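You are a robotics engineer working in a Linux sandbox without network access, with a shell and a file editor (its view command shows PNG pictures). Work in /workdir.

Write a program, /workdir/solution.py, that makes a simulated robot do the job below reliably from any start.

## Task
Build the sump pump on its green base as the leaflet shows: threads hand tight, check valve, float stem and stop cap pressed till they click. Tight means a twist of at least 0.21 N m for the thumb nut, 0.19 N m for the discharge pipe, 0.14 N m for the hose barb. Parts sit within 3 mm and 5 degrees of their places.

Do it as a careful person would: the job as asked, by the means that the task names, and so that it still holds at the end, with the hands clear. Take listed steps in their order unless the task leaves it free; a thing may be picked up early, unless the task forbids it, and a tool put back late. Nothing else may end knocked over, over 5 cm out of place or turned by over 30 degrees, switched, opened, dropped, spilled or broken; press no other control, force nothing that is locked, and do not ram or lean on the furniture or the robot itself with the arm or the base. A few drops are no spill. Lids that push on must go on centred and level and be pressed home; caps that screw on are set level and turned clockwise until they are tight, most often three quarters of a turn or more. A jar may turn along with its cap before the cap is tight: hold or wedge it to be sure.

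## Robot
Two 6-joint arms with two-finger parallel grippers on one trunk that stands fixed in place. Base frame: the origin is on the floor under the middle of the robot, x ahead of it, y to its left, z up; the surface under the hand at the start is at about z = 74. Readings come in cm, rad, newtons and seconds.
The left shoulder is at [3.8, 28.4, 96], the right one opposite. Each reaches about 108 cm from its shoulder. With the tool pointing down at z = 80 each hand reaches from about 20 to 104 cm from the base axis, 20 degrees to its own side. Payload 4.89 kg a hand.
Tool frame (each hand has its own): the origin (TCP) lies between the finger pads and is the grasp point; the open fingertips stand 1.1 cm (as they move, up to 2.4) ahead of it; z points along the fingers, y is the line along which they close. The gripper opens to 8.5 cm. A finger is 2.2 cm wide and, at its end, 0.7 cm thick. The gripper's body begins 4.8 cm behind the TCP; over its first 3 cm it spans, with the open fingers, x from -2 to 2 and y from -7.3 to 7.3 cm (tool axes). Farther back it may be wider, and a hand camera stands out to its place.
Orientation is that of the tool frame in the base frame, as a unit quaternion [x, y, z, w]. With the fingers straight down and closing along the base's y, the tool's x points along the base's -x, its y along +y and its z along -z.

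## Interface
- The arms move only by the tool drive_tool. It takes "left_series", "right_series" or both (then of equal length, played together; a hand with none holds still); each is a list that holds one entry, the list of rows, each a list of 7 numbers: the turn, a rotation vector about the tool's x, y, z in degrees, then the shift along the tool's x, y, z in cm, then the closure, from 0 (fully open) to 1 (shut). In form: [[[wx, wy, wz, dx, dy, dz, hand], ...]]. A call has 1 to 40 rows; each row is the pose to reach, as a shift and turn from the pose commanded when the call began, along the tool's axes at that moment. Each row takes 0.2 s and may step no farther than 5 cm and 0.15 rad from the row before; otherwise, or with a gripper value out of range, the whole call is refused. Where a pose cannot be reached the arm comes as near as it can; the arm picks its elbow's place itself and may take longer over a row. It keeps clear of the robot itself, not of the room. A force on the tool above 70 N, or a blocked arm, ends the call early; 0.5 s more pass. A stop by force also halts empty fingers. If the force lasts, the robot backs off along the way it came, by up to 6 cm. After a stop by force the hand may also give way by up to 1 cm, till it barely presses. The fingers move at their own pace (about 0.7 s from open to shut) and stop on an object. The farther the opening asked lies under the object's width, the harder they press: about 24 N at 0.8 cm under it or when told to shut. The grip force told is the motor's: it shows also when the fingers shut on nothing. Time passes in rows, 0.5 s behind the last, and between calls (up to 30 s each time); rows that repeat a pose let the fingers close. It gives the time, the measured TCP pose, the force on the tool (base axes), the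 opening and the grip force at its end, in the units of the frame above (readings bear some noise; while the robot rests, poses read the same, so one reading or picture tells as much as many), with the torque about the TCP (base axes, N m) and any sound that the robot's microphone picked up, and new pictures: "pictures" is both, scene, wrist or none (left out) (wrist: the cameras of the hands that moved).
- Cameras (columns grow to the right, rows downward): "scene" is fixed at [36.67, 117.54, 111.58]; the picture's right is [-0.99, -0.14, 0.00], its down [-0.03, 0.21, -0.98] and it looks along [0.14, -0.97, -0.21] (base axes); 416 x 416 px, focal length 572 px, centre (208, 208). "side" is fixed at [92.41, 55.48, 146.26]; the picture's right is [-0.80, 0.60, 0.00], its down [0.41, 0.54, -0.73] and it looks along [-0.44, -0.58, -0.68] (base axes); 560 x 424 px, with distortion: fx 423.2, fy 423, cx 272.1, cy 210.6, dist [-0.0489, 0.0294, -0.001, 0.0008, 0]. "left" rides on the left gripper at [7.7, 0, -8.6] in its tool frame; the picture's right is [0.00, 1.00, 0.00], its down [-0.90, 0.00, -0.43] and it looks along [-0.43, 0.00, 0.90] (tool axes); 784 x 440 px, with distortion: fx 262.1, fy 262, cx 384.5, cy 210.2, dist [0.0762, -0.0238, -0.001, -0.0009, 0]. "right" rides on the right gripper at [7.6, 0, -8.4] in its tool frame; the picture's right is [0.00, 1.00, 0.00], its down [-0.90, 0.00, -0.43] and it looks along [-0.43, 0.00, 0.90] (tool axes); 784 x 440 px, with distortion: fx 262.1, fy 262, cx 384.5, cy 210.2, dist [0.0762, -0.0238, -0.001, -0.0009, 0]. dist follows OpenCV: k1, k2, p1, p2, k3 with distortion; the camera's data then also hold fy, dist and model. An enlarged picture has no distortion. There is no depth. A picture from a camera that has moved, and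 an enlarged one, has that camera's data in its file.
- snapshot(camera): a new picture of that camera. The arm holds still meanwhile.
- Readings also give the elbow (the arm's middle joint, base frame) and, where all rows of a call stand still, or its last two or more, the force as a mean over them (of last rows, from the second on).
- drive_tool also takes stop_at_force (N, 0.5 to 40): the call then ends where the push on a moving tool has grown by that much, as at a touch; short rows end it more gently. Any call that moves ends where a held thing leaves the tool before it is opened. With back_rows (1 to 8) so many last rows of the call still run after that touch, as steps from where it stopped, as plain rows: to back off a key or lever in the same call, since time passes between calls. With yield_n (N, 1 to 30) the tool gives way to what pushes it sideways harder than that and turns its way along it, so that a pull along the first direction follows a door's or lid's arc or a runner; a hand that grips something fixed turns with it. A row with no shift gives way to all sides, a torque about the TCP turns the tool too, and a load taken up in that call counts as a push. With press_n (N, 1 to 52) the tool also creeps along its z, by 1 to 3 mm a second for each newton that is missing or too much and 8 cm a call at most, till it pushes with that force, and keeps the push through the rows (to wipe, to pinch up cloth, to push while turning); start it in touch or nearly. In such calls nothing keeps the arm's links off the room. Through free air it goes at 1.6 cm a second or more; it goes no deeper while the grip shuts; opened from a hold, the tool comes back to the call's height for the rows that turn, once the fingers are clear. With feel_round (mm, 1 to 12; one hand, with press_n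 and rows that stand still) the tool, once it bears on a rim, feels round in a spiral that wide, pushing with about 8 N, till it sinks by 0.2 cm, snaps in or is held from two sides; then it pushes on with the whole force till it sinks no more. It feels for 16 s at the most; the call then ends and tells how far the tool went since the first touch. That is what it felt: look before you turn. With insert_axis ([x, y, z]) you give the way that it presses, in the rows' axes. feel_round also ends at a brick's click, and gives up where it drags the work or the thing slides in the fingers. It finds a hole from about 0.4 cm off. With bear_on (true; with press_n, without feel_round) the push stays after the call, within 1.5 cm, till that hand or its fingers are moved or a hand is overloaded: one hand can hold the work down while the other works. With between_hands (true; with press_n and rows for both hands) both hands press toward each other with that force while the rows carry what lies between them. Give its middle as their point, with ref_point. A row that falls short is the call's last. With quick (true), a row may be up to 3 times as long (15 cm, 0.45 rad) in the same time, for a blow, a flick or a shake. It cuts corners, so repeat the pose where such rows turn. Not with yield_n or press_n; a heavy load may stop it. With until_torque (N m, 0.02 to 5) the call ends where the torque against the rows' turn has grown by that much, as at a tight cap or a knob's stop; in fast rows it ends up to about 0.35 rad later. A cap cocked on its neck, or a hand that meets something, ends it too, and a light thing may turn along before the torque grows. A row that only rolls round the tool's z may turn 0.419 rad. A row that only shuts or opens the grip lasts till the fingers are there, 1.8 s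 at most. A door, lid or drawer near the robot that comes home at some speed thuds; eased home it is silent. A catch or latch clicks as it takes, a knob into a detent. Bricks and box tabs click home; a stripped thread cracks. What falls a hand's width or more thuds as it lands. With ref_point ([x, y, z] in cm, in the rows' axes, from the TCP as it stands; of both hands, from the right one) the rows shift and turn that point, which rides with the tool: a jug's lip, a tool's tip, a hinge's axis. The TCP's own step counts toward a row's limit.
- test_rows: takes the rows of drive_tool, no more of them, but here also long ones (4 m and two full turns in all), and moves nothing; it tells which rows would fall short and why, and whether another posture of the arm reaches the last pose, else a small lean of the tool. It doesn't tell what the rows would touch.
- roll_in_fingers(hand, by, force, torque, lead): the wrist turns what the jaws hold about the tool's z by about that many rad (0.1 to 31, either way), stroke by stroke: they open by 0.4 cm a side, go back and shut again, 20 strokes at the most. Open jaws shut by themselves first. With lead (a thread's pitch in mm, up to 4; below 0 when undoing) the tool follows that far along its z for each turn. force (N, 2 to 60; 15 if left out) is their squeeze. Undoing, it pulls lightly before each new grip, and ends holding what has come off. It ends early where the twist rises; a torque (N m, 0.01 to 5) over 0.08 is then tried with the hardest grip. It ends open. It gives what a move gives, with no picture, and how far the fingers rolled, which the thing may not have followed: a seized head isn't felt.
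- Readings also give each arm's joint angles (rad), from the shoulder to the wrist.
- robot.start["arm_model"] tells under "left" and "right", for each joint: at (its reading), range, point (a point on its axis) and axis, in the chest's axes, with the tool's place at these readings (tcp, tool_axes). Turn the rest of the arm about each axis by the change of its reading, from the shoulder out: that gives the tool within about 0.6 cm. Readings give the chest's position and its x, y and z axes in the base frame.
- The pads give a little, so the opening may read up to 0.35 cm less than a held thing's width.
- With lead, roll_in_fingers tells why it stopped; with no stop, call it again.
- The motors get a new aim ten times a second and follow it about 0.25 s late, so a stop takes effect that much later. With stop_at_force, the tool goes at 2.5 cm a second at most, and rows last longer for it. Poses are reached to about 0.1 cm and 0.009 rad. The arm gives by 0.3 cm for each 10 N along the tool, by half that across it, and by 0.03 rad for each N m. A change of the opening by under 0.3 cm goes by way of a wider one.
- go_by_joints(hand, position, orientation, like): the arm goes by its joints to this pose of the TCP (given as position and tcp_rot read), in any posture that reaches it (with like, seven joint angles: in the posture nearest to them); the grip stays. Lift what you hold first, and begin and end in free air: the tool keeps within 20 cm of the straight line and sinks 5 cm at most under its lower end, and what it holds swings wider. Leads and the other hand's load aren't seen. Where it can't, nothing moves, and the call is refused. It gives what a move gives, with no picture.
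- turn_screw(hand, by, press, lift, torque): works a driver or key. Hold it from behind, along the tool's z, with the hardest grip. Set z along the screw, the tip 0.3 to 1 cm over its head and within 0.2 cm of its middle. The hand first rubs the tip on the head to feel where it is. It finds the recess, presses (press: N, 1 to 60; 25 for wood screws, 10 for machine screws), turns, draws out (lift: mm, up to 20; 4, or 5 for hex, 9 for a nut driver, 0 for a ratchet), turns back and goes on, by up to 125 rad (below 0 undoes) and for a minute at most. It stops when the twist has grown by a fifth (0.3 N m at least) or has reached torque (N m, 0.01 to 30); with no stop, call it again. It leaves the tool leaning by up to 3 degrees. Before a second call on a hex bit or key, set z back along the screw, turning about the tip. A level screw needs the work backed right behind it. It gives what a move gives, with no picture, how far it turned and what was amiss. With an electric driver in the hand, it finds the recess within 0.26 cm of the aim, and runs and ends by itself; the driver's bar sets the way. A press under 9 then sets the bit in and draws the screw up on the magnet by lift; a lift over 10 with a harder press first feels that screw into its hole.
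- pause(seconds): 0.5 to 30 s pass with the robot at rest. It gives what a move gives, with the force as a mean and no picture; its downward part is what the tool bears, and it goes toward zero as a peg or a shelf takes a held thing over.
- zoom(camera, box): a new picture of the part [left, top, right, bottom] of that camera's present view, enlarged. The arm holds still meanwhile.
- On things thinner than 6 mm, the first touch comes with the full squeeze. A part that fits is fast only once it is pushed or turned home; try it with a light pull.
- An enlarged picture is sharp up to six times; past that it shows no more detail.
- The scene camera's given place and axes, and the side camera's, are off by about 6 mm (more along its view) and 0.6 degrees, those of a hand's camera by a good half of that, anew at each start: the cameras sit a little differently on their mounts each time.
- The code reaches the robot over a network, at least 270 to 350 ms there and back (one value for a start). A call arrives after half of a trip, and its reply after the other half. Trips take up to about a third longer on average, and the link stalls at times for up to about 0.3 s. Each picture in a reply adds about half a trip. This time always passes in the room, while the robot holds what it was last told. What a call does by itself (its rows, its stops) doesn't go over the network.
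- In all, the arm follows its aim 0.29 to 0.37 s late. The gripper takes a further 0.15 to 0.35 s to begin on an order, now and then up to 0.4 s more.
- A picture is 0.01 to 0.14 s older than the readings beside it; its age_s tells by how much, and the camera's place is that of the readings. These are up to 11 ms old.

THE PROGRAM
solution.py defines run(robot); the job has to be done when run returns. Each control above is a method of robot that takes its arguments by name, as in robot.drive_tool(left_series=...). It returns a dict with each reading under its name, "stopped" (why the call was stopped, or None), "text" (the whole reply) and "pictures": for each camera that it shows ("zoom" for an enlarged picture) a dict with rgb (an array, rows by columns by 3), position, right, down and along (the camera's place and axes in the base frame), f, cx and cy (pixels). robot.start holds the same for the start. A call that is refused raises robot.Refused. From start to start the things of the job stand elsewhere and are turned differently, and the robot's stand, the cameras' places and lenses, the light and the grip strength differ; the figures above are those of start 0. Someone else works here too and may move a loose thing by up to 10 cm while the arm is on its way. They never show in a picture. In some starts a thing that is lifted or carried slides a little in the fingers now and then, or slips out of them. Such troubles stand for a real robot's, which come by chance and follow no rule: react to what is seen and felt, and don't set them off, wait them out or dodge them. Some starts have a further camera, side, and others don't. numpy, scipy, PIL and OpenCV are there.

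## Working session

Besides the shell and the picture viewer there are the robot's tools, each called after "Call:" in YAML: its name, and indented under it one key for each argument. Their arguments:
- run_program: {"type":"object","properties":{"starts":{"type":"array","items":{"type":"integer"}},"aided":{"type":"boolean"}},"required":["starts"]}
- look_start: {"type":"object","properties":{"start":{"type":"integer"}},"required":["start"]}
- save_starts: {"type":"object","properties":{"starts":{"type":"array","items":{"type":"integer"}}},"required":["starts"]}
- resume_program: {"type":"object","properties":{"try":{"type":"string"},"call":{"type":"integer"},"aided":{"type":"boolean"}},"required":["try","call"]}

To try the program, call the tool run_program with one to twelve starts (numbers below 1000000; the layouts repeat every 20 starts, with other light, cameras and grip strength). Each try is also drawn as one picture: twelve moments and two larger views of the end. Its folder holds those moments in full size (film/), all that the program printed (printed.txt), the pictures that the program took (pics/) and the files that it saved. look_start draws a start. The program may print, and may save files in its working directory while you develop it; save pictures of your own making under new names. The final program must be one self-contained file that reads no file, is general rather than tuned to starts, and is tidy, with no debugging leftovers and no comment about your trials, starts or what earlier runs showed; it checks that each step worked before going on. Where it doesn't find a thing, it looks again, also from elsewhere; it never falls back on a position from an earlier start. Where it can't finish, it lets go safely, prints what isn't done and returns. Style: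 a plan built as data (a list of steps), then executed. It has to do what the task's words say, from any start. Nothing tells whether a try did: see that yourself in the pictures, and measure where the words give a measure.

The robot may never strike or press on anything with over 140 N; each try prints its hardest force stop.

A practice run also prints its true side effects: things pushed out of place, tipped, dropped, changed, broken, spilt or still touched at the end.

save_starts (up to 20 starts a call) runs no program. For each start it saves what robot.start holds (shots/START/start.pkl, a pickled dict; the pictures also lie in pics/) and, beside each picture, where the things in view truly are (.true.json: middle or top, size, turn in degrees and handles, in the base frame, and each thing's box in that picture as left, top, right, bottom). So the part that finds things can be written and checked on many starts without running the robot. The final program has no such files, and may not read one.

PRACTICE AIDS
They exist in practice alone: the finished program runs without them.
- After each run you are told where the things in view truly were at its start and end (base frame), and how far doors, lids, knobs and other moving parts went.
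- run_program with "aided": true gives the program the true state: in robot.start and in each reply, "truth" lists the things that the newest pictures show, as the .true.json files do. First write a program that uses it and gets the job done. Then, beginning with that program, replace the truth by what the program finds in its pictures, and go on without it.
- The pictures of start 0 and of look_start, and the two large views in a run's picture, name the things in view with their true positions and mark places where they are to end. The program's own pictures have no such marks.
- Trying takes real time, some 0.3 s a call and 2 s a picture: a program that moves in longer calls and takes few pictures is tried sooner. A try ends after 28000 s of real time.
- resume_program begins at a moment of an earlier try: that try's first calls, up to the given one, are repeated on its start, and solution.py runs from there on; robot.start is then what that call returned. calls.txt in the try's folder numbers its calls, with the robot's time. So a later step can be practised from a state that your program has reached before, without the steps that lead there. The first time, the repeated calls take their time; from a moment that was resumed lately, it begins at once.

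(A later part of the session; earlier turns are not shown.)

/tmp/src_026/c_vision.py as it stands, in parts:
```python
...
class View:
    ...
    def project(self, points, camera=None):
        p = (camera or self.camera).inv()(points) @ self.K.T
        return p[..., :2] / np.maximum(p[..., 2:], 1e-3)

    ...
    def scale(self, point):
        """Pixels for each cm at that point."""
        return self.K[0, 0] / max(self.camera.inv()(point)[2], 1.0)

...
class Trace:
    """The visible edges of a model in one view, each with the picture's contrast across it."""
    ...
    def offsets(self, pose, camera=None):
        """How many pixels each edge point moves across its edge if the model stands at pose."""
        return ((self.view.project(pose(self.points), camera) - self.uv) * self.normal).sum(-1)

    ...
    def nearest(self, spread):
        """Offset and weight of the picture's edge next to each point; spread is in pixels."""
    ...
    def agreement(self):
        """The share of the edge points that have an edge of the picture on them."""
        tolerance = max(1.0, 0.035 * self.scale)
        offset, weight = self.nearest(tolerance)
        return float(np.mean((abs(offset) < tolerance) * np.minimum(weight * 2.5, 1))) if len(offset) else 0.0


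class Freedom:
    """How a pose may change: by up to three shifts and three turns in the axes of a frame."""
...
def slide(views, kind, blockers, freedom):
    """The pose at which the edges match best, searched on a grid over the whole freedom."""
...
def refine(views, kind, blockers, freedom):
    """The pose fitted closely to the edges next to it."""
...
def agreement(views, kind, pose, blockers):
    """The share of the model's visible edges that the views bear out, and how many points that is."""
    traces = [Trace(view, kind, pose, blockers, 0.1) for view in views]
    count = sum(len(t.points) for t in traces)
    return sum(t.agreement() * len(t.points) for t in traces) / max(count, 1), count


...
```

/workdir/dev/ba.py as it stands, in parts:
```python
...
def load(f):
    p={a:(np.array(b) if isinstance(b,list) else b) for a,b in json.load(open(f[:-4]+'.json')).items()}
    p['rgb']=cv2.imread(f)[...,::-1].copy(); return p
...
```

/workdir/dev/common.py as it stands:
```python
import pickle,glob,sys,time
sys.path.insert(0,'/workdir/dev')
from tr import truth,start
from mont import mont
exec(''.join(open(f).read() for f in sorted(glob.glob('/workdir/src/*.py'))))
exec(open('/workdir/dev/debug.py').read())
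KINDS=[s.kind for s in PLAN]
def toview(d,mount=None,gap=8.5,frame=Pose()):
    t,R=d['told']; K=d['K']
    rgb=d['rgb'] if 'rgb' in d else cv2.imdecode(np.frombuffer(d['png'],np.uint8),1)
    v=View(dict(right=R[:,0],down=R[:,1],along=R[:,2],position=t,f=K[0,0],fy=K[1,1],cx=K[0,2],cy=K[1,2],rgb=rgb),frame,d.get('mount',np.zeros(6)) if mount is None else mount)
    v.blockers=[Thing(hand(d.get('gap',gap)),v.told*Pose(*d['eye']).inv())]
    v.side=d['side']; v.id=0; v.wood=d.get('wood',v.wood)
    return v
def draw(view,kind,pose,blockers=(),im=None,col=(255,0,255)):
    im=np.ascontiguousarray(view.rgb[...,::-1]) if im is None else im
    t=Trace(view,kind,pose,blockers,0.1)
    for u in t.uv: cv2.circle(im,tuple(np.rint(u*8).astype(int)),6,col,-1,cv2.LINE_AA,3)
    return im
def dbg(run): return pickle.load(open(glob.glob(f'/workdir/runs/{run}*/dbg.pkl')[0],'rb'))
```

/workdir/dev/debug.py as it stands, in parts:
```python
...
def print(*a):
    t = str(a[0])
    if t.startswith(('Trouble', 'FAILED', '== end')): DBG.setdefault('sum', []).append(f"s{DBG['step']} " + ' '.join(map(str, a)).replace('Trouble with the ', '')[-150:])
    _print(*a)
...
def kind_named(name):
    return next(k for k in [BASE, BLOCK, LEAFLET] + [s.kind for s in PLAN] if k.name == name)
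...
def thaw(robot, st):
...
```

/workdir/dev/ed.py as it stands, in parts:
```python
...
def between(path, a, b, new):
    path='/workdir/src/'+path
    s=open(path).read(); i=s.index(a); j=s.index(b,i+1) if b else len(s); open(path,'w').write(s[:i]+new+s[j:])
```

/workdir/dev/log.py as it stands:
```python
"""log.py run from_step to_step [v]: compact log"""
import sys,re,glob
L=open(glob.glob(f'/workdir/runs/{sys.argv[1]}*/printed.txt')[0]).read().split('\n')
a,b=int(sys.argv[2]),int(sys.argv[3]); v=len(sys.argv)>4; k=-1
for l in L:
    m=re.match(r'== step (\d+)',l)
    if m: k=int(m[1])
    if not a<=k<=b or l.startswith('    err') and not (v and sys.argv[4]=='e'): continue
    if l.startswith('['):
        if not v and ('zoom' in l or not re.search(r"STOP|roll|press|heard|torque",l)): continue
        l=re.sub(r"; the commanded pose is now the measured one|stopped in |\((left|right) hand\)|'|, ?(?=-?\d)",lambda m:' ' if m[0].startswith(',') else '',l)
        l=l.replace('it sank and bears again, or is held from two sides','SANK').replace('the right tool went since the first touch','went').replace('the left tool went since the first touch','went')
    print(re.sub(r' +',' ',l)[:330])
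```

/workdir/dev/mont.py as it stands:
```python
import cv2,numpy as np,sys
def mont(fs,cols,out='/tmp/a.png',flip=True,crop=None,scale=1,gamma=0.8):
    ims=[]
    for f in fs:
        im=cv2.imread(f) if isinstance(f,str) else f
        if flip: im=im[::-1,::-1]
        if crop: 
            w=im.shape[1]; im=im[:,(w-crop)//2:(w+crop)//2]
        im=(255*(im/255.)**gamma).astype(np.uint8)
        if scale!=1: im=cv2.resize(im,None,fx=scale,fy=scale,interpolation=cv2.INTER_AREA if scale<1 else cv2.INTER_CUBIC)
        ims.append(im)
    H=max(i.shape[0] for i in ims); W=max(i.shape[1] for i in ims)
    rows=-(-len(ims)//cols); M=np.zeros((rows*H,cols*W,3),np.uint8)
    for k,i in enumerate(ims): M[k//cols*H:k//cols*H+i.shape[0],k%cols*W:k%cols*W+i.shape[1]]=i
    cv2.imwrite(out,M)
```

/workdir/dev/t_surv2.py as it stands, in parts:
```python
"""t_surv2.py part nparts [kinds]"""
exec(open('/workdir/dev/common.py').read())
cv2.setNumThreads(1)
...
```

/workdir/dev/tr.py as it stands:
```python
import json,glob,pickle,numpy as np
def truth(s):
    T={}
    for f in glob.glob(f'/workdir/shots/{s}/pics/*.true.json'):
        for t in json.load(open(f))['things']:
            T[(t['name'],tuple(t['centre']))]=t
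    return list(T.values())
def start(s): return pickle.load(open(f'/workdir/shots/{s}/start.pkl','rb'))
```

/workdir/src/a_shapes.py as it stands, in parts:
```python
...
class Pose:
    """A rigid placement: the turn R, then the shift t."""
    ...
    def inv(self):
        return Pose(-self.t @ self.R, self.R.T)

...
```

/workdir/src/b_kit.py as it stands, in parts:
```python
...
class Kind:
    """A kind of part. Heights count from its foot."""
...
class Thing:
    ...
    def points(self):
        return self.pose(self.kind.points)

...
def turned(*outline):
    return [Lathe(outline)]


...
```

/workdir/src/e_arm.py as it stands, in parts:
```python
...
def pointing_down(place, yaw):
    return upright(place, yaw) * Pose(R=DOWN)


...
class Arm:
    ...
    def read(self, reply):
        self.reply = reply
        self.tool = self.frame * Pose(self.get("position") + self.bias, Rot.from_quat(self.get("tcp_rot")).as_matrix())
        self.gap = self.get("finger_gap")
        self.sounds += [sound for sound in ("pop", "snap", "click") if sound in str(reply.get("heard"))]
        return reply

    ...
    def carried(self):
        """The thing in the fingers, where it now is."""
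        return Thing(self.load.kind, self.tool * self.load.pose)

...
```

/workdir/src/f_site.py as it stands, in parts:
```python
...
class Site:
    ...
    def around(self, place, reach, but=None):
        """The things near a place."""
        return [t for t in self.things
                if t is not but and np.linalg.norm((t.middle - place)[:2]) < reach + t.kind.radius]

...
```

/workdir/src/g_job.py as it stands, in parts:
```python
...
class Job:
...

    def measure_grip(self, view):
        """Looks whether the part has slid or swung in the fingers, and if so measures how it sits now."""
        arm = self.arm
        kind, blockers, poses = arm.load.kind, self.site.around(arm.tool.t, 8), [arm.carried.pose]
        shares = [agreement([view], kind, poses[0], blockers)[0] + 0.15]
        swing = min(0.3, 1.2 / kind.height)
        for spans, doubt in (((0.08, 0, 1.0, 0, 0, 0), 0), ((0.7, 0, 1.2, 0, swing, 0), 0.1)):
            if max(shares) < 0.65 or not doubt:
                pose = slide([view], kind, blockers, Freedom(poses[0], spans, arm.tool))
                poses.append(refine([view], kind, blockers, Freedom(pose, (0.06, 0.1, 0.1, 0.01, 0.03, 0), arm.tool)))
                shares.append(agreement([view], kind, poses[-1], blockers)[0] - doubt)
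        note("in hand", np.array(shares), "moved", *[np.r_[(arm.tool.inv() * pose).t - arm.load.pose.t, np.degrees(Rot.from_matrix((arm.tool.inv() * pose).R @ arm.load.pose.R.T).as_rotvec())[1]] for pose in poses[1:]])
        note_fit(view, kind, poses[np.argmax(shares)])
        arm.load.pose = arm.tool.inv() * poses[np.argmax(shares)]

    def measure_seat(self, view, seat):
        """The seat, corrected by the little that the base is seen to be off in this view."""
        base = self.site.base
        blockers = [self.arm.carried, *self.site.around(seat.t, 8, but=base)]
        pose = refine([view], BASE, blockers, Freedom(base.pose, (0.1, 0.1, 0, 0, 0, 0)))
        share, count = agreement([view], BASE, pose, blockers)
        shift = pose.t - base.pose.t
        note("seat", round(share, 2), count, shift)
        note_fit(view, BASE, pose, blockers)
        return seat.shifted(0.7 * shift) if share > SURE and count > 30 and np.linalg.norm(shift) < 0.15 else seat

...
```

View /tmp/a.png

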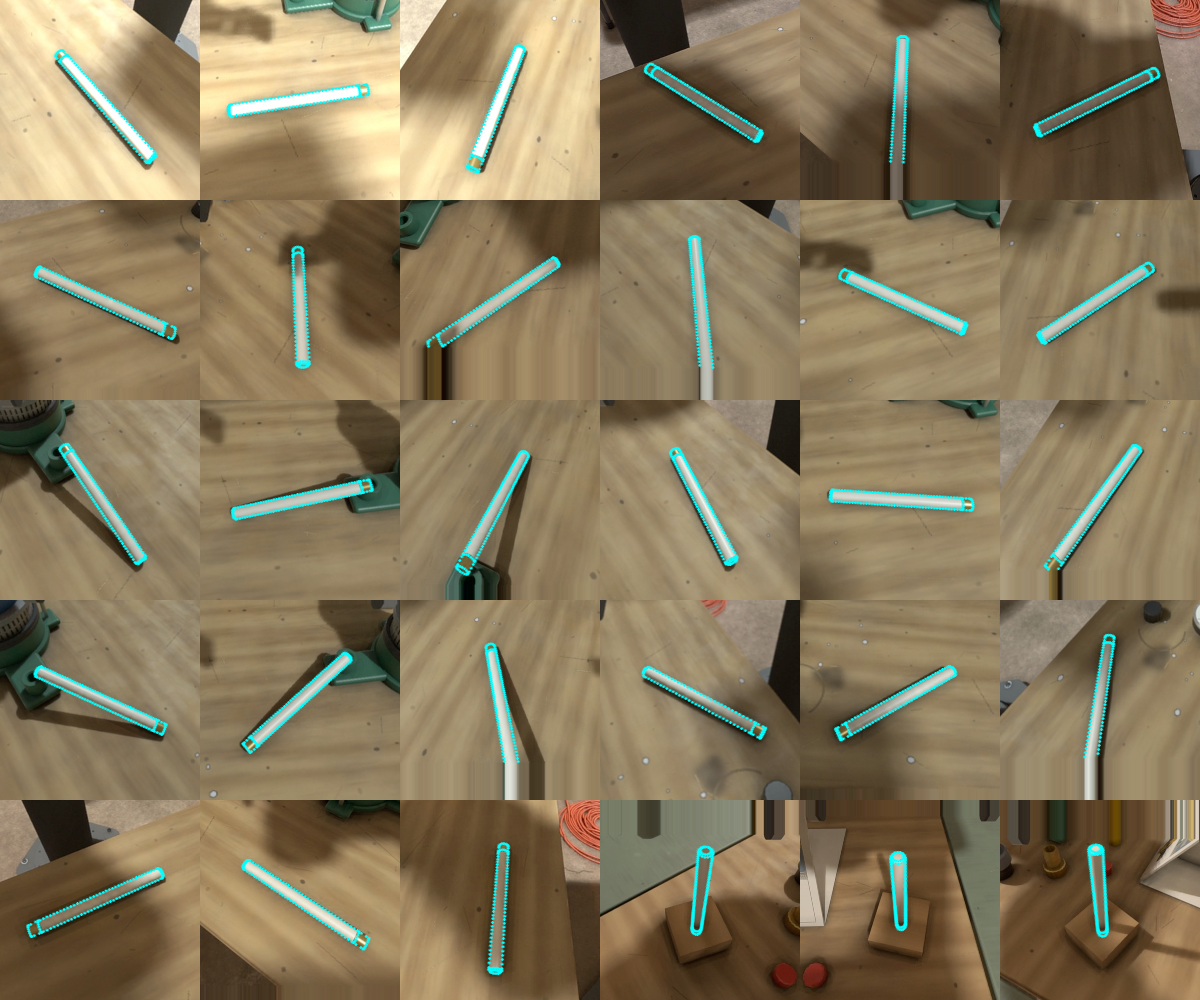

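```bash
cd /workdir && export OMP_NUM_THREADS=1 OPENBLAS_NUM_THREADS=1 && cat > dev/t_hand.py <<'E'
exec(open('/workdir/dev/common.py').read())
cv2.setNumThreads(1)
name=sys.argv[1].replace('_',' '); out=[]
note=lambda *a: out.append(a) if a[0]=='in hand' else None
note_fit=lambda *a:None
ims=[]
for f in sorted(glob.glob('/workdir/runs/02[3-9]*/dbg.pkl')+glob.glob('/workdir/runs/03*/dbg.pkl')):
    D=pickle.load(open(f,'rb'))
    for i,d in enumerate(D['views']):
        if d['load'] and d['load'][0]==name and d['step'] in D['states']:
            job=thaw(None,D['states'][d['step']]); arm=job.arm=job.arms[d['side']=='right']; v=toview(d); k=kind_named(name)
            job.site.loose=[t for t in job.site.loose if t.kind is not k]
            arm.tool=v.told*Pose(*d['eye']).inv(); arm.load=Thing(k,Pose(*d['load'][1:])); p0=arm.load.pose
            job.measure_grip(v); a=out[-1]
            mv=(arm.tool*arm.load.pose).t-(arm.tool*p0).t
            print(f.split('/')[-2],i,'slant',round(np.pi-arm.tool.tilt,2),a[1],*a[3:],'foot moved',mv)
            if np.linalg.norm(mv)>0.25:
                im=draw(v,k,arm.tool*p0); im=draw(v,k,arm.carried.pose,(),im,(255,255,0)); im=np.ascontiguousarray(im[::-1,::-1][:,242:542]); cv2.putText(im,f.split('/')[-2][4:]+' '+str(i),(5,25),0,0.7,(0,255,0),2); ims.append(im)
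if ims: mont(ims,5,flip=False,scale=1)
E
python3 dev/t_hand.py float_stem
```

```text
023_start28 109 slant 0.01 [0.84 0.78] [-0.05  0.03 -0.57  0.18] foot moved [0. 0. 0.]
023_start31 96 slant 0.02 [0.8  0.78] [ 0.05 -0.03 -0.56 -0.06] foot moved [ 0. -0.  0.]
023_start32 105 slant 0.02 [0.87 0.78] [-0.04  0.02 -0.4  -0.02] foot moved [ 0. -0. -0.]
023_start33 119 slant 0.01 [0.8  0.67] [ 0.1   0.02 -0.58  0.14] foot moved [ 0.  0. -0.]
023_start44 104 slant 0.02 [1.01 0.85] [-0.01  0.02  0.   -0.01] foot moved [0. 0. 0.]
023_start45 104 slant 0.01 [0.93 0.8 ] [0.01 0.01 0.   0.06] foot moved [0. 0. 0.]
024_start46 110 slant 0.0 [0.96 0.9 ] [-0.02 -0.   -0.51  0.11] foot moved [0. 0. 0.]
024_start47 102 slant 0.01 [0.9  0.79] [ 0.11 -0.01 -0.62  0.17] foot moved [ 0. -0. -0.]
024_start48 102 slant 0.01 [0.83 0.8 ] [ 0.07 -0.01 -0.57 -0.01] foot moved [ 0.  0. -0.]
024_start49 119 slant 0.01 [1.01 0.94] [-0.02  0.01  0.01  0.02] foot moved [ 0. -0. -0.]
024_start50 96 slant 0.0 [0.88 0.8 ] [-0.03 -0.01 -0.57  0.12] foot moved [-0. -0.  0.]
024_start51 102 slant 0.0 [0.79 0.75] [ 0.11 -0.   -0.65  0.2 ] foot moved [ 0. -0.  0.]
024_start53 93 slant 0.01 [0.95 0.82] [0.03 0.01 0.   0.12] foot moved [ 0.  0. -0.]
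024_start54 96 slant 0.01 [0.96 0.87] [ 0.12 -0.03 -0.38  0.35] foot moved [-0. -0.  0.]
024_start55 91 slant 0.02 [0.87 0.87] [-0.06  0.05 -0.01  0.11] foot moved [-0.01  0.07  0.01]
024_start56 101 slant 0.8 [1.02 0.88] [ 0.01 -0.01  0.3   0.13] foot moved [ 0.  0. -0.]
024_start57 99 slant 0.01 [0.87 0.84] [ 0.07 -0.02 -0.62  0.03] foot moved [-0. -0.  0.]
026_start58 159 slant 0.01 [1.   0.84] [ 0.    0.02 -0.01 -0.02] foot moved [ 0. -0.  0.]
026_start63 351 slant 0.01 [0.9  0.83] [ 0.1  -0.02 -0.63  0.14] foot moved [-0.  0.  0.]
026_start69 203 slant 0.01 [0.76 0.73] [ 0.03 -0.04 -0.61  0.07] foot moved [-0.  0.  0.]
027_start103 105 slant 0.74 [0.78 0.82] [-0.02  0.04  0.25  0.33] foot moved [-0.16 -0.05 -0.2 ]
027_start103 113 slant 0.81 [0.91 0.76] [-0.08  0.01 -0.32 -0.12] foot moved [-0.  0.  0.]
027_start106 119 slant 0.01 [0.83 0.82] [ 0.02 -0.02 -0.52  0.09] foot moved [-0. -0.  0.]
027_start110 139 slant 0.02 [1.01 0.88] [ 0.    0.02 -0.01  0.01] foot moved [-0.  0.  0.]
027_start114 102 slant 0.76 [0.74 0.61] [-0.09 -0.02  0.09 -0.06] foot moved [0. 0. 0.]
027_start114 110 slant 0.8 [0.57 0.92] [-0.   -0.01 -1.04 -0.13] foot moved [-0.01  0.74  0.73]
027_start114 111 slant 0.82 [0.76 0.93] [ 0.21 -0.05 -0.12  0.85] foot moved [-0.05  0.24 -0.07]
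027_start114 112 slant 0.76 [0.97 0.93] [ 0.11 -0.02  0.87  0.16] foot moved [0. 0. 0.]
027_start114 120 slant 0.8 [0.62 1.  ] [-0.04  0.   -1.06 -0.15] foot moved [0.   0.73 0.76]
027_start114 132 slant 0.17 [0.98 0.84] [ 0.25 -0.01  0.07  2.34] foot moved [0. 0. 0.]
027_start114 140 slant 0.79 [0.65 0.83] [ 0.01 -0.01 -0.94 -0.08] foot moved [-0.34  0.58  0.65]
027_start114 152 slant 0.17 [1.04 0.92] [-0.05 -0.01 -0.03  0.08] foot moved [0. 0. 0.]
027_start114 160 slant 1.0 [0.76 0.66] [0.23 0.01 0.17 1.15] foot moved [ 0. -0. -0.]
027_start117 158 slant 0.0 [1.02 0.83] [ 0.04  0.01 -0.    0.15] foot moved [ 0. -0.  0.]
027_start119 110 slant 0.74 [0.79 0.88] [-0.13  0.06 -0.49 -0.25] foot moved [-0.06  0.42  0.28]
027_start119 118 slant 0.8 [0.7  0.65] [ 0.06 -0.07  0.57 -0.11] foot moved [0. 0. 0.]
027_start121 160 slant 0.02 [0.7 0.8] [ 0.1  -0.03 -0.62  0.28] foot moved [-0.03 -0.09  0.62]
```

View /tmp/a.png

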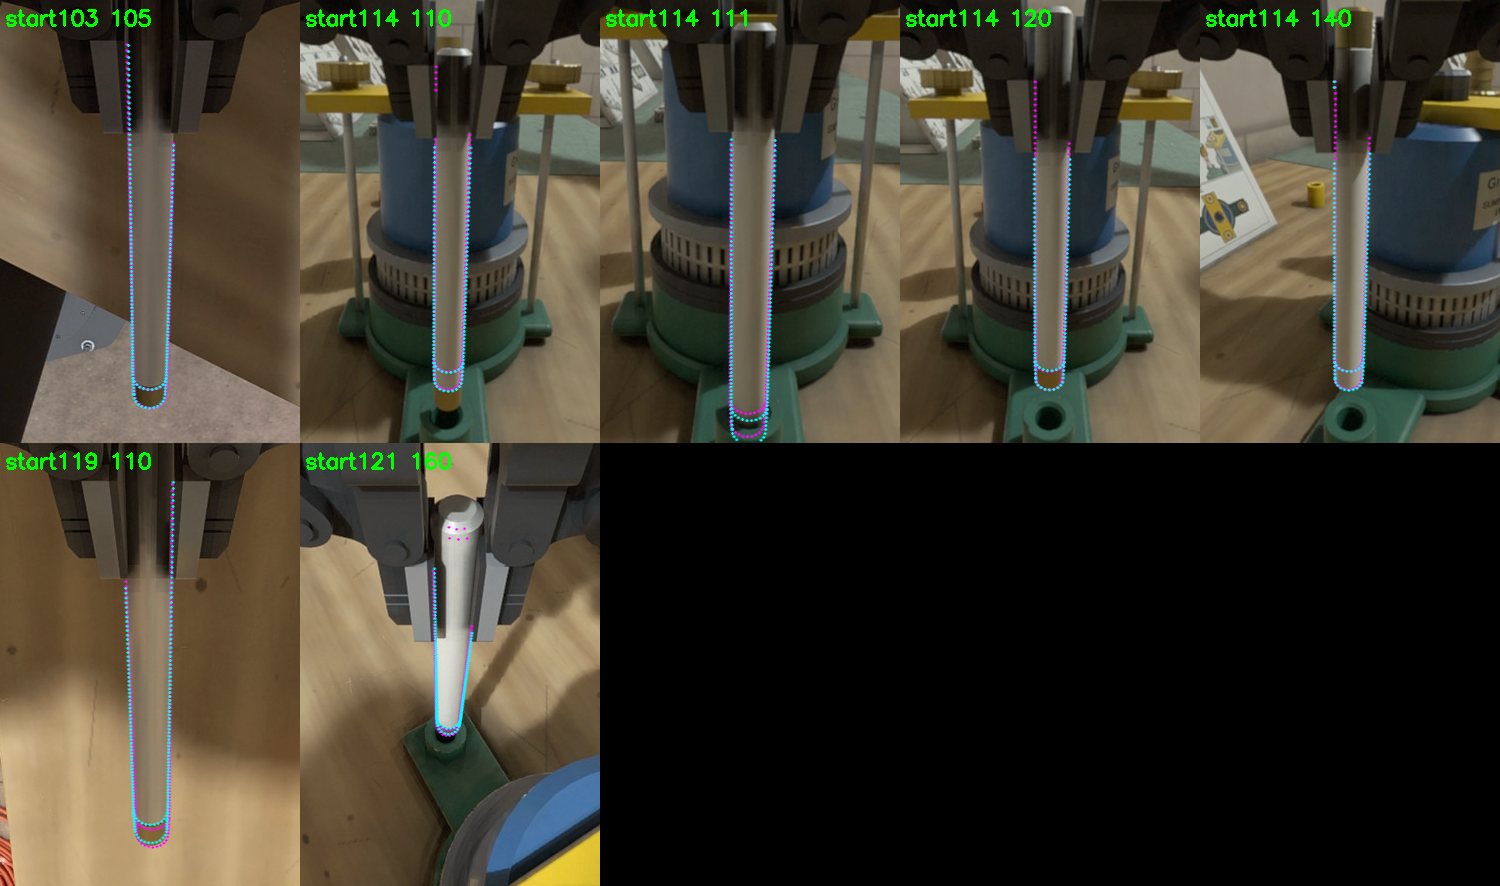

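```bash
cd /workdir && export OMP_NUM_THREADS=1 OPENBLAS_NUM_THREADS=1 && cat > /tmp/t.py <<'E'
exec(open('/workdir/dev/common.py').read())
for f in sorted(glob.glob('/workdir/runs/02[3-9]*/dbg.pkl')):
    D=pickle.load(open(f,'rb')); res=[]
    for i,d in enumerate(D['views']):
        v=None
        if d['load'] and d['load'][0]=='float stem':
            v=toview(d); pose=v.told*Pose(*d['eye']).inv()*Pose(*d['load'][1:]); tag='H'
        elif d['step']==16:
            ff=[x for x in D['fits'] if x[0]==i and x[1]=='float stem' and abs(Pose(*x[2]).tilt-1.57)<0.1]
            if ff: v=toview(d); pose=Pose(*ff[0][2]); tag='L'
        if v is None: continue
        k=Kind('s',turned((0,2),(0.6,2),(0.6,9),(0,9)))
        t=Trace(v,k,pose,[],0.15); off,w=t.nearest(0.1*t.scale)
        ax=v.project(pose(np.c_[0*t.points[:,:2],t.points[:,2]])); out=np.sign(((t.uv-ax)*t.normal).sum(1))
        sel=(t.points[:,2]>2.05)&(t.points[:,2]<8.95)&(w>0.3); side=np.sign(t.points[:,:2]@(t.points[sel][0,:2] if sel.any() else np.ones(2)))
        sc=np.array([v.scale(p) for p in pose(t.points)])
        r=[np.median((off*out/sc)[sel&(side==s)]) for s in (-1,1) if (sel&(side==s)).sum()>5]
        if len(r)==2: res.append(f'{tag}{i}{d["side"][0]}:{0.6+np.mean(r):.3f}')
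    if res: print(f.split('/')[-2],*res)
E
python3 /tmp/t.py
```

```text
023_start28 H109r:0.593
023_start31 H96r:0.585
023_start32 H105r:0.593
023_start33 H119r:0.550
023_start44 H104r:0.608
023_start45 H104r:0.601
024_start46 H110r:0.600
024_start47 H102r:0.598
024_start48 H102r:0.588
024_start49 H119r:0.599
024_start50 H96r:0.588
024_start51 H102r:0.590
024_start53 H93r:0.553
024_start54 H96r:0.593
024_start55 H91r:0.596
024_start56 L95l:0.634 L96l:0.590 L97l:0.636 L98l:0.615 L99l:0.612 L100l:0.608 H101l:0.610
024_start57 H99r:0.603
026_start58 H159r:0.605
026_start63 H351r:0.605
026_start69 H203r:0.579
027_start103 H105r:0.618 L107r:0.623 L108r:0.616 L109r:0.618 L110r:0.619 L111r:0.612 L112r:0.613 H113r:0.608
027_start106 H119r:0.608
027_start110 H139r:0.601
027_start114 L104r:0.596 L105r:0.573 L106r:0.564 L107l:0.623 L108l:0.599 L109l:0.599 H110l:0.643 H111l:0.606 H112l:0.573 L114l:0.579 L115l:0.585 L116l:0.604 L117l:0.624 L118l:0.601 L119l:0.600 H120l:0.639 H132l:0.593 L134l:0.622 L135l:0.580 L136l:0.628 L137l:0.616 L138l:0.617 L139l:0.616 H140l:0.634 H152l:0.601 L154l:0.639 L155l:0.624 L156l:0.631 L157l:0.616 L158l:0.619 L159l:0.618 H160l:0.591
027_start117 H158r:0.606
027_start119 H110r:0.605 L112r:0.619 L113r:0.584 L114r:0.610 L115l:0.607 L116l:0.609 L117l:0.611 H118l:0.609
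027_start121 H160r:0.585
```

```bash
cd /workdir && export OMP_NUM_THREADS=1 OPENBLAS_NUM_THREADS=1 && cp -r src /tmp/src_old && cat > /tmp/e.py <<'E'
exec(open('dev/ed.py').read())
between('g_job.py','    def measure_grip(self, view):','    def measure_seat(','''    def measure_grip(self, view):
        """Looks whether the part has slid or swung in the fingers, and if so measures how it sits now.

        A change along the line of sight cannot be told from blur, and does not count.
        """
        arm = self.arm
        kind, blockers, poses = arm.load.kind, self.site.around(arm.tool.t, 8), [arm.carried.pose]
        before, plumb = Trace(view, kind, poses[0], blockers, 0.1), pointing_down(arm.tool.t, arm.tool.yaw)
        shares, swing = [before.agreement() + 0.15], min(0.3, 1.2 / kind.height)
        for spans, doubt in (((0.08, 0, 1.0, 0, 0, 0), 0), ((0.7, 0, 1.2, 0, swing, 0), 0.1)):
            if max(shares) < 0.65 or not doubt:
                pose = slide([view], kind, blockers, Freedom(poses[0], spans, plumb))
                pose = refine([view], kind, blockers, Freedom(pose, (0.06, 0.1, 0.1, 0.01, 0.03, 0), plumb))
                shows = abs(before.offsets(pose)) / before.scale > 0.25 * np.linalg.norm(pose.t - poses[0].t)
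                poses.append(pose)
                shares.append(shows.any() * agreement([view], kind, pose, blockers)[0] - doubt)
        note("in hand", np.array(shares), "moved", *[np.r_[(arm.tool.inv() * pose).t - arm.load.pose.t, np.degrees(Rot.from_matrix((arm.tool.inv() * pose).R @ arm.load.pose.R.T).as_rotvec())[1]] for pose in poses[1:]])
        note_fit(view, kind, poses[np.argmax(shares)])
        arm.load.pose = arm.tool.inv() * poses[np.argmax(shares)]

''')
E
cat dev/ed.py; python3 /tmp/e.py; sed -n '/def measure_grip/,/def bring/p' src/g_job.py | cut -c1-130
cat > /tmp/t.py <<'E'
exec(open('/workdir/dev/common.py').read())
cv2.setNumThreads(1)
out=[]
note=lambda *a: out.append(a) if a[0]=='in hand' else None
note_fit=lambda *a:None
old=open('/tmp/src_old/g_job.py').read(); old=old[old.index('    def measure_grip'):old.index('    def measure_seat')]
exec('class Old(Job):\n'+old)
ims=[]; n=0; acc=0
for f in sorted(glob.glob('/workdir/runs/02[3-9]*/dbg.pkl'))[int(sys.argv[1])::2]:
    D=pickle.load(open(f,'rb'))
    for i,d in enumerate(D['views']):
        if d['load'] and d['step'] in D['states']:
            job=thaw(None,D['states'][d['step']]); arm=job.arm=job.arms[d['side']=='right']; v=toview(d); k=kind_named(d['load'][0])
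            job.site.loose=[t for t in job.site.loose if t.kind is not k]
            arm.tool=v.told*Pose(*d['eye']).inv(); p0=Pose(*d['load'][1:]); r=[]
            for cls in (Old,Job):
                arm.load=Thing(k,p0); cls.measure_grip(job,v); r.append((arm.carried.pose,out[-1][1]))
            n+=1; t0=(arm.tool*p0).t; acc+=np.linalg.norm(r[1][0].t-t0)>0.2
            if np.linalg.norm(r[0][0].t-r[1][0].t)>0.06:
                print(f.split('/')[-2],i,k.name,'slant',round(np.pi-arm.tool.tilt,2),'old',r[0][1],r[0][0].t-t0,'new',r[1][1],r[1][0].t-t0)
print(n,acc)
E
(timeout 550 python3 /tmp/t.py 0 > /tmp/o0.txt 2>&1 &) ; timeout 550 python3 /tmp/t.py 1 > /tmp/o1.txt 2>&1; sleep 15; cat /tmp/o0.txt /tmp/o1.txt
```

```text
def sub(path, old, new, count=1):
    path='/workdir/src/'+path
    s=open(path).read(); assert old in s, (path, old[:60]); open(path,'w').write(s.replace(old,new,count))
def between(path, a, b, new):
    path='/workdir/src/'+path
    s=open(path).read(); i=s.index(a); j=s.index(b,i+1) if b else len(s); open(path,'w').write(s[:i]+new+s[j:])
    def measure_grip(self, view):
        """Looks whether the part has slid or swung in the fingers, and if so measures how it sits now.

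        A change along the line of sight cannot be told from blur, and does not count.
        """
        arm = self.arm
        kind, blockers, poses = arm.load.kind, self.site.around(arm.tool.t, 8), [arm.carried.pose]
        before, plumb = Trace(view, kind, poses[0], blockers, 0.1), pointing_down(arm.tool.t, arm.tool.yaw)
        shares, swing = [before.agreement() + 0.15], min(0.3, 1.2 / kind.height)
        for spans, doubt in (((0.08, 0, 1.0, 0, 0, 0), 0), ((0.7, 0, 1.2, 0, swing, 0), 0.1)):
            if max(shares) < 0.65 or not doubt:
                pose = slide([view], kind, blockers, Freedom(poses[0], spans, plumb))
                pose = refine([view], kind, blockers, Freedom(pose, (0.06, 0.1, 0.1, 0.01, 0.03, 0), plumb))
                shows = abs(before.offsets(pose)) / before.scale > 0.25 * np.linalg.norm(pose.t - poses[0].t)
                poses.append(pose)
                shares.append(shows.any() * agreement([view], kind, pose, blockers)[0] - doubt)
        note("in hand", np.array(shares), "moved", *[np.r_[(arm.tool.inv() * pose).t - arm.load.pose.t, np.degrees(Rot.from_matrix
        note_fit(view, kind, poses[np.argmax(shares)])
        arm.load.pose = arm.tool.inv() * poses[np.argmax(shares)]

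    def measure_seat(self, view, seat):
        """The seat, corrected by the little that the base is seen to be off in this view."""
        base = self.site.base
        blockers = [self.arm.carried, *self.site.around(seat.t, 8, but=base)]
        pose = refine([view], BASE, blockers, Freedom(base.pose, (0.1, 0.1, 0, 0, 0, 0)))
        share, count = agreement([view], BASE, pose, blockers)
        shift = pose.t - base.pose.t
        note("seat", round(share, 2), count, shift)
        note_fit(view, BASE, pose, blockers)
        return seat.shifted(0.7 * shift) if share > SURE and count > 30 and np.linalg.norm(shift) < 0.15 else seat

    def bring(self, step, seat):
Traceback (most recent call last):
  File "/tmp/t.py", line 6, in <module>
    old=open('/tmp/src_old/g_job.py').read(); old=old[old.index('    def measure_grip'):old.index('    def measure_seat')]
        ~~~~^^^^^^^^^^^^^^^^^^^^^^^^^
FileNotFoundError: [Errno 2] No such file or directory: '/tmp/src_old/g_job.py'
Traceback (most recent call last):
  File "/tmp/t.py", line 6, in <module>
    old=open('/tmp/src_old/g_job.py').read(); old=old[old.index('    def measure_grip'):old.index('    def measure_seat')]
        ~~~~^^^^^^^^^^^^^^^^^^^^^^^^^
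FileNotFoundError: [Errno 2] No such file or directory: '/tmp/src_old/g_job.py'
```

```bash
cd /workdir && export OMP_NUM_THREADS=1 OPENBLAS_NUM_THREADS=1 && sed -i "s#/tmp/src_old/g_job.py#/workdir/runs/027_start114/solution.py#" /tmp/t.py; timeout 550 python3 /tmp/t.py 0 > /tmp/o0.txt 2>&1 & timeout 550 python3 /tmp/t.py 1 > /tmp/o1.txt 2>&1; wait; cat /tmp/o0.txt /tmp/o1.txt
```

```text
023_start28 99 check valve slant 0.01 old [0.82 0.82] [-0.06 -0.08  0.12] new [0.82 0.82] [-0.  0.  0.]
023_start32 24 impeller slant 0.01 old [0.77 0.77] [0. 0. 0.] new [0.77 0.77] [-0.07  0.07  0.17]
023_start44 53 shaft seal slant 0.0 old [0.74 0.76] [ 0.1  -0.06 -0.08] new [0.74 0.74] [ 0. -0.  0.]
025_start52 19 pump yoke slant 0.01 old [0.83 0.83] [-0.03 -0.02  0.08] new [0.83 0.83] [ 0. -0.  0.]
025_start52 24 thumb nut slant 0.01 old [0.81 0.82] [ 0.1   0.09 -0.1 ] new [0.81 0.  ] [ 0. -0.  0.]
026_start63 244 impeller slant 1.0 old [0.6 0.7] [ 0.25 -0.1  -0.14] new [0.6  0.71] [ 0.2  -0.09 -0.07]
026_start63 289 shaft seal slant 0.75 old [0.9  0.94] [-0.04 -0.01 -0.13] new [0.9 0. ] [ 0. -0.  0.]
026_start69 103 impeller slant 1.0 old [0.51 0.63 0.48] [-0.06 -0.23 -0.07] new [0.51 0.59 0.48] [-0.05 -0.18 -0.01]
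026_start69 119 inlet plate slant 0.01 old [0.74 0.74] [0. 0. 0.] new [0.74 0.74] [ 0.01 -0.    0.09]
026_start69 153 shaft seal slant 0.6 old [0.76 0.78] [ 0.15 -0.04 -0.08] new [0.76 0.64] [-0.  0.  0.]
026_start69 157 shaft seal slant 0.01 old [0.68 0.6 ] [ 0. -0.  0.] new [0.68 0.69] [ 0.1  -0.06 -0.07]
404 22
023_start33 54 shaft seal slant 0.01 old [0.71 0.66] [ 0.  0. -0.] new [0.71 0.75] [ 0.12  0.07 -0.07]
023_start33 167 float spacer slant 0.0 old [0.91 0.9 ] [ 0. -0.  0.] new [0.91 0.94] [-0.01  0.02  0.1 ]
024_start51 85 check valve slant 0.01 old [0.84 0.85] [-0.05 -0.08  0.09] new [0.84 0.84] [0. 0. 0.]
026_start58 42 intake screen slant 0.01 old [0.65 0.71] [ 0.04 -0.03 -0.08] new [0.65 0.64] [0. 0. 0.]
026_start58 177 stop cap slant 0.75 old [0.76 0.89] [ 0.07 -0.01  0.52] new [0.76 0.  ] [0. 0. 0.]
027_start103 36 impeller slant 0.01 old [0.72 0.76] [-0.07  0.07  0.21] new [0.72 0.  ] [ 0.  0. -0.]
027_start103 105 float stem slant 0.74 old [0.78 0.82] [-0.16 -0.05 -0.2 ] new [0.78 0.91] [0.06 0.06 0.08]
027_start110 92 thumb nut slant 0.01 old [0.68 0.89] [0.05 0.06 0.02] new [0.68 0.84] [-0.01 -0.02  0.12]
027_start114 110 float stem slant 0.8 old [0.57 0.92] [-0.01  0.74  0.73] new [0.57 0.81] [ 0.01  1.16 -0.24]
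027_start114 111 float stem slant 0.82 old [0.76 0.93] [-0.05  0.24 -0.07] new [0.76 0.96] [-0.05  0.2  -0.24]
027_start114 120 float stem slant 0.8 old [0.62 1.  ] [0.   0.73 0.76] new [ 0.62  0.   -0.1 ] [-0.  0.  0.]
027_start114 140 float stem slant 0.79 old [0.65 0.83] [-0.34  0.58  0.65] new [0.65 0.61] [ 0. -0. -0.]
027_start119 110 float stem slant 0.74 old [0.79 0.88] [-0.06  0.42  0.28] new [0.79 0.83] [-0.06 -0.06 -0.14]
439 24
```

```bash
cd /workdir && python3 dev/log.py 027_start121 1 1 v | grep -E "examined|choose|Trouble|held|inspect" | cut -c1-170; for r in 103 112 119; do python3 dev/log.py 027_start$r 1 1 v | grep -E "examined|choose|Trouble|held|inspect" | cut -c1-170 | head -9; done; python3 dev/log.py 027_start117 0 0 v | grep -E "examined|choose|Trouble|held|inspect|look|spots" | cut -c1-170; python3 dev/log.py 027_start117 14 14 v | grep -E "examined|choose|Trouble|held|inspect|look|spots" | cut -c1-170;  python3 dev/log.py 027_start121 13 13 v | grep -E "examined|choose|Trouble|held|inspect|look|spots" | cut -c1-170
```

```text
 choose impeller right 80.72 aside (-10.0, -12.0, 0.0) 1.4 take 60.0 leave 15.0 slants 0.6 0.75 slack 43.1 18.2 room 2.5 2.5
 held [ 0.02 -0.03 0.1 ]
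Trouble with the TIPPED impeller
 examined impeller [ 50.87 -16.99 74.87] 0.81 [ 54.41 -16.25 1.88] 110.17
 choose impeller right 72.19 aside (12.0, -6.0, 0.0) 1.6 take 14.0 leave 15.0 slants 0.32 0.03 slack 27.8 16.4 room 2.43 2.5
 held [-0. 0.06 0.08]
 examined impeller [ 72.85 -11.14 74.88] 0.8 [ 76.06 -10.32 1.89] 110.32
 choose impeller right 72.18 aside (-20.0, 16.0, 0.0) 1.6 take 15.0 leave 45.0 slants 0.13 0.23 slack 10.9 32.3 room 2.5 2.5
 held [-0.1 0.01 0.08]
 examined impeller [41.39 10.16 74.88] 0.82 [43.87 12.64 1.86] 110.31
 choose impeller right 74.95 aside (-12.0, 14.0, 0.0) 1.6 take 45.0 leave 45.0 slants 0.13 0.23 slack 21.5 29.0 room 0.86 2.5
 held [-0.01 0.01 0.03]
 examined impeller [48.84 8.83 74.88] 0.82 [51.55 10.89 1.87] 110.0
 choose impeller left 32.82 aside (14.0, 30.0, 0.0) 0 take 39.0 leave 45.0 slants 0.92 1.0 slack 25.2 26.9 room 0.66 1.75
 held [-0.04 -0.04 0.03]
 choose impeller left 0.4 set (0.0, 0.0, 2.2) 0 take -0.0 leave -45.0 slants 0.0 0.0 slack 19.7 18.6 room 2.41 1.94
 held [ 0.08 -0.03 0.05]
 inspect 0.82 [0.01 0. 0.13] 0.18
 choose impeller right 80.55 aside (-10.0, 8.0, 0.0) -1.4 take 45.0 leave 30.0 slants 0.6 0.75 slack 16.5 47.4 room 2.5 2.5
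 held [-0.04 -0.01 0.02]
Trouble with the TIPPED impeller
 examined impeller [53.76 -0.39 74.96] 0.68 [50.58 -2.36 1.87] 110.0
 choose impeller left 29.76 aside (10.0, 10.0, 0.0) 0 take -151.0 leave -15.0 slants 0.92 1.0 slack 31.8 29.7 room 1.17 2.15
 held [ 0.01 -0.04 0. ]
 choose impeller left 0.42 set (0.0, 0.0, 2.2) 0 take -30.0 leave -45.0 slants 0.0 0.0 slack 13.7 15.3 room 2.5 1.94
 held [ 0.01 -0.04 -0.03]
 inspect 0.84 [-0.05 -0.03 0.1 ] 0.22
 choose impeller left 80.46 aside (10.0, 14.0, 0.0) -1.4 take -15.0 leave -15.0 slants 0.6 0.75 slack 29.2 32.6 room 2.5 2.5
 held [ 0.02 -0.07 0.02]
Trouble with the TIPPED impeller
 examined impeller [79.19 14.52 74.93] 0.73 [75.53 15.59 1.79] 109.38
 choose impeller right 52.15 aside (-6.0, 14.0, 0.0) 0 take 165.0 leave 15.0 slants 0.91 1.0 slack 10.6 26.7 room 0.26 2.5
Trouble with the impeller: the fingers did not shut on the impeller
 choose impeller right 57.65 aside (-6.0, 14.0, 0.0) 0 take 165.0 leave 15.0 slants 0.91 1.0 slack 10.7 26.7 room 0.26 2.5
Trouble with the impeller: the fingers did not shut on the impeller
 choose impeller right 62.34 aside (-6.0, 14.0, 0.0) 0 take 165.0 leave 15.0 slants 0.91 1.0 slack 10.6 26.7 room 0.29 2.5
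 choose impeller left 80.54 aside (-8.0, 16.0, 0.0) -1.4 take -15.0 leave -15.0 slants 0.8 0.55 slack 21.6 47.6 room 2.5 2.5
 held [ 0.02 -0. 0.01]
Trouble with the TIPPED impeller
 examined impeller [62.52 15.8 74.97] 0.73 [58.87 16.91 1.82] 109.75
 choose impeller right 36.56 aside (8.0, -8.0, 0.0) 0 take 162.0 leave 105.0 slants 0.92 1.0 slack 18.6 15.8 room 0.62 2.5
 held [0.05 0.05 0.13]
 choose impeller right 0.44 set (0.0, 0.0, 2.2) 0 take 45.0 leave 45.0 slants 0.0 0.0 slack 14.6 17.0 room 2.5 1.94
 held [0.04 0.01 0.06]
 inspect 0.78 [-0.01 -0.01 0.1 ] 0.05
 choose thrust bush right 0.96 set (0.0, 0.0, 1.4) 0 take 75.0 leave 45.0 slants 0.0 0.0 slack 21.1 29.0 room 2.5 1.74
 look thrust bush 0.72 0.72 [-0.05 -0.01 0. ]
 look thrust bush 0.9 0.9 [-0.04 0.07 0. ]
 look thrust bush 0.9 0.9 [-0.01 0.02 0. ]
 held [-0.03 -0.03 0. ]
[41] t=117.6 drive r 18 p=[54.19 7.71 86.32] F=[0.1 -0.3 0.2] M=[0.01 -0.03 0.01] gap=2.0/0.1 STOP row 9 : the held thing left the tool (3.5s)
Trouble with the thrust bush: the thrust bush slipped out of the fingers
 look intake screen 0.75 0.75 [-0.02 -0.13 0. ]
 look inlet plate 0.72 0.72 [-0.05 -0.12 0. ]
 look float spacer 0.73 0.73 [-0.11 -0.03 0. ]
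 look seal plate 0.68 0.68 [-0.1 -0.14 0. ]
 look impeller 0.64 0.69 [-0.07 -0.05 0. ]
 spots [(0.54, [54.0, 10.0, 74.0]), (0.51, [54.0, 10.0, 75.0])]
 examined thrust bush [53.52 10.13 74.38] 0.61 [53.59 10.19 0.46] 0.0
 choose thrust bush left 0.96 set (0.0, 0.0, 1.4) 0 take -30.0 leave -45.0 slants 0.0 0.0 slack 35.8 23.3 room 2.32 1.74
 look thrust bush 0.78 0.78 [0.03 0. 0. ]
 look thrust bush 0.08 0.22 [ 0.28 -0.39 0. ]
Trouble with the thrust bush: the thrust bush was not where it had been
 look pump yoke 0.85 0.85 [-0.02 0. 0. ]
 look inlet plate 0.67 0.67 [0.04 0.12 0. ]
 look float spacer 0.67 0.67 [0.14 0.03 0. ]
 look seal plate 0.65 0.65 [0.09 0.12 0. ]
 look hose barb 0.63 0.63 [ 0.02 -0.01 0. ]
 look shaft seal 0.54 0.54 [-0.03 0.03 0. ]
 look impeller 0.3 0.66 [0.07 0.03 0. ]
 spots [(0.58, [49.0, 5.0, 75.0]), (0.53, [48.0, 5.0, 74.0])]
 examined thrust bush [48.61 5.33 74.94] 0.62 [47.7 5.07 0.4 ] 0.0
 choose thrust bush left 0.65 set (0.0, 0.0, 1.4) 0 take -45.0 leave -45.0 slants 0.0 0.0 slack 37.4 23.3 room 2.38 1.74
 look thrust bush 0.77 0.77 [0.01 0. 0. ]
 look thrust bush 0.9 0.9 [ 0.02 -0.02 0. ]
 look thrust bush 0.88 0.88 [-0.11 -0.08 0. ]
 held [ 0.05 -0.05 0. ]
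 inspect 0.93 [-0.02 -0.04 -0.05] 0.5
 choose hose barb right 80.71 aside (4.0, 20.0, 0.0) -1.4 take -75.0 leave -30.0 slants 0.6 0.75 slack 21.8 15.0 room 2.5 2.5
 look hose barb 0.67 0.67 [-0.16 0.17 0. ]
 look hose barb 0.64 0.64 [0.08 0.02 0. ]
 look hose barb 0.66 0.66 [-0.05 0.01 0. ]
 held [ 0.08 -0.04 0.07]
Trouble with the TIPPED hose barb
 look float spacer 0.64 0.64 [-0.03 0.1 0. ]
 spots [(0.48, [62.0, 15.0, 75.0]), (0.36, [63.0, 16.0, 76.0]), (0.29, [63.0, 15.0, 76.0]), (0.28, [61.0, 17.0, 76.0])]
 examined hose barb [62.29 15.45 74.96] 0.74 [61.76 15.69 1.55] 103.0
 choose hose barb right 27.86 aside (-10.0, 18.0, 0.0) 0 take 150.0 leave 75.0 slants 1.0 0.8 slack 14.2 38.5 room 2.24 2.5
 look hose barb 0.72 0.82 [-0.06 0.07 0. ]
 look hose barb 0.65 0.85 [ 0.02 -0.02 0. ]
 held [ 0.07 0.02 -0.02]
[522] t=1290.0 drive r 21 p=[56.74 15.85 81.15] F=[1.4 -0.5 0.7] M=[0.01 0.02 -0.01] gap=0.95/0.1 STOP row 8 : the held thing left the tool (15.2s)
Trouble with the hose barb: the hose barb slipped out of the fingers
 look float spacer 0.61 0.63 [ 0.02 -0.02 0. ]
 spots [(0.48, [60.0, 17.0, 75.0]), (0.27, [59.0, 18.0, 76.0]), (0.23, [60.0, 18.0, 76.0]), (0.21, [71.0, -0.0, 76.0])]
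 examined hose barb [59.52 17.41 74.97] 0.74 [59.22 17.43 1.53] 102.68
 choose hose barb right 28.7 aside (-8.0, 22.0, 0.0) 0 take 151.0 leave 60.0 slants 0.99 0.8 slack 14.3 34.7 room 2.26 2.5
 look hose barb 0.76 0.85 [-0.06 0.1 0. ]
 look hose barb 0.63 0.83 [-0.04 -0.02 0. ]
 held [0.05 0.05 0.09]
 choose hose barb left 0.55 screw (0.0, -9.8, 14.73) 0 take -0.0 leave -15.0 slants 0.0 0.0 slack 42.9 13.1 room 2.5 2.5
 look hose barb 0.19 0.25 [0.29 0.42 0. ]
Trouble with the hose barb: the hose barb was not where it had been
 look float spacer 0.47 0.55 [ 0.05 -0.01 0. ]
 spots [(0.43, [51.0, 18.0, 75.0]), (0.27, [50.0, 17.0, 76.0]), (0.27, [52.0, 20.0, 76.0]), (0.17, [70.0, 0.0, 76.0])]
 examined hose barb [51.22 17.78 74.97] 0.68 [51.31 18.16 1.57] 102.46
 choose hose barb left 25.79 aside (-18.0, 6.0, 0.0) 0 take -128.0 leave -105.0 slants 0.99 0.8 slack 40.7 49.3 room 2.28 2.5
 look hose barb 0.77 0.82 [-0.08 0.01 0. ]
 look hose barb 0.73 0.88 [-0. 0.02 0. ]
 held [-0. -0.05 -0.04]
 choose hose barb left 0.24 screw (0.0, -9.8, 14.73) 0 take -15.0 leave -15.0 slants 0.0 0.0 slack 40.3 13.1 room 2.5 2.5
 look hose barb 0.6 0.6 [ 0.01 -0.02 0. ]
 look hose barb 0.74 0.74 [0.05 0.03 0. ]
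 look hose barb 0.56 0.69 [-0.02 -0.07 0. ]
 held [ 0.03 -0.06 -0.02]
 inspect 0.76 [0.01 0.03 0.23] 0.52
 choose check valve right 80.52 aside (-12.0, 12.0, 0.0) -1.4 take -30.0 leave 30.0 slants 0.6 0.75 slack 34.0 40.4 room 2.5 2.5
 look check valve 0.86 0.86 [ 0.06 -0.02 0. ]
 look check valve 0.9 0.9 [0.06 0.03 0. ]
 look check valve 0.77 0.77 [-0.02 -0.01 0. ]
 held [-0.03 0.01 0.02]
Trouble with the TIPPED check valve
 spots [(0.62, [50.0, 7.0, 75.0]), (0.38, [50.0, 6.0, 77.0]), (0.23, [52.0, 7.0, 77.0])]
 examined check valve [50.41 6.66 74.87] 0.78 [50.48 6.54 2.29] 90.0
 choose check valve right 23.12 aside (-20.0, 18.0, 0.0) 0 take 29.0 leave -15.0 slants 0.77 0.8 slack 41.2 16.6 room 2.5 2.49
 look check valve 0.47 0.83 [0.05 0.04 0. ]
 look check valve 0.15 0.48 [ 0.08 -0.08 0. ]
Trouble with the check valve: the fingers did not shut on the check valve
 choose check valve left 23.55 aside (-20.0, 18.0, 0.0) 0 take -152.0 leave -105.0 slants 0.77 0.8 slack 40.3 50.4 room 2.5 2.43
 look check valve 0.6 0.76 [ 0.01 -0.07 0. ]
 look check valve 0.5 0.9 [-0.01 0.01 0. ]
 look check valve 0.43 0.83 [ 0.01 -0.02 0. ]
 held [ 0.16 -0.01 0.09]
 choose check valve left 0.23 click (0.0, -9.8, 9.93) 0 take -45.0 leave -60.0 slants 0.0 0.0 slack 46.6 11.0 room 2.5 2.5
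 look check valve 0.83 0.83 [-0.1 -0.08 0. ]
 look check valve 0.88 0.88 [ 0.05 -0.02 0. ]
 look check valve 0.47 0.78 [-0.02 -0.02 0. ]
 held [-0.01 -0.01 0.02]
 inspect 0.91 [-0.09 -0.01 0.05] 0.09
```

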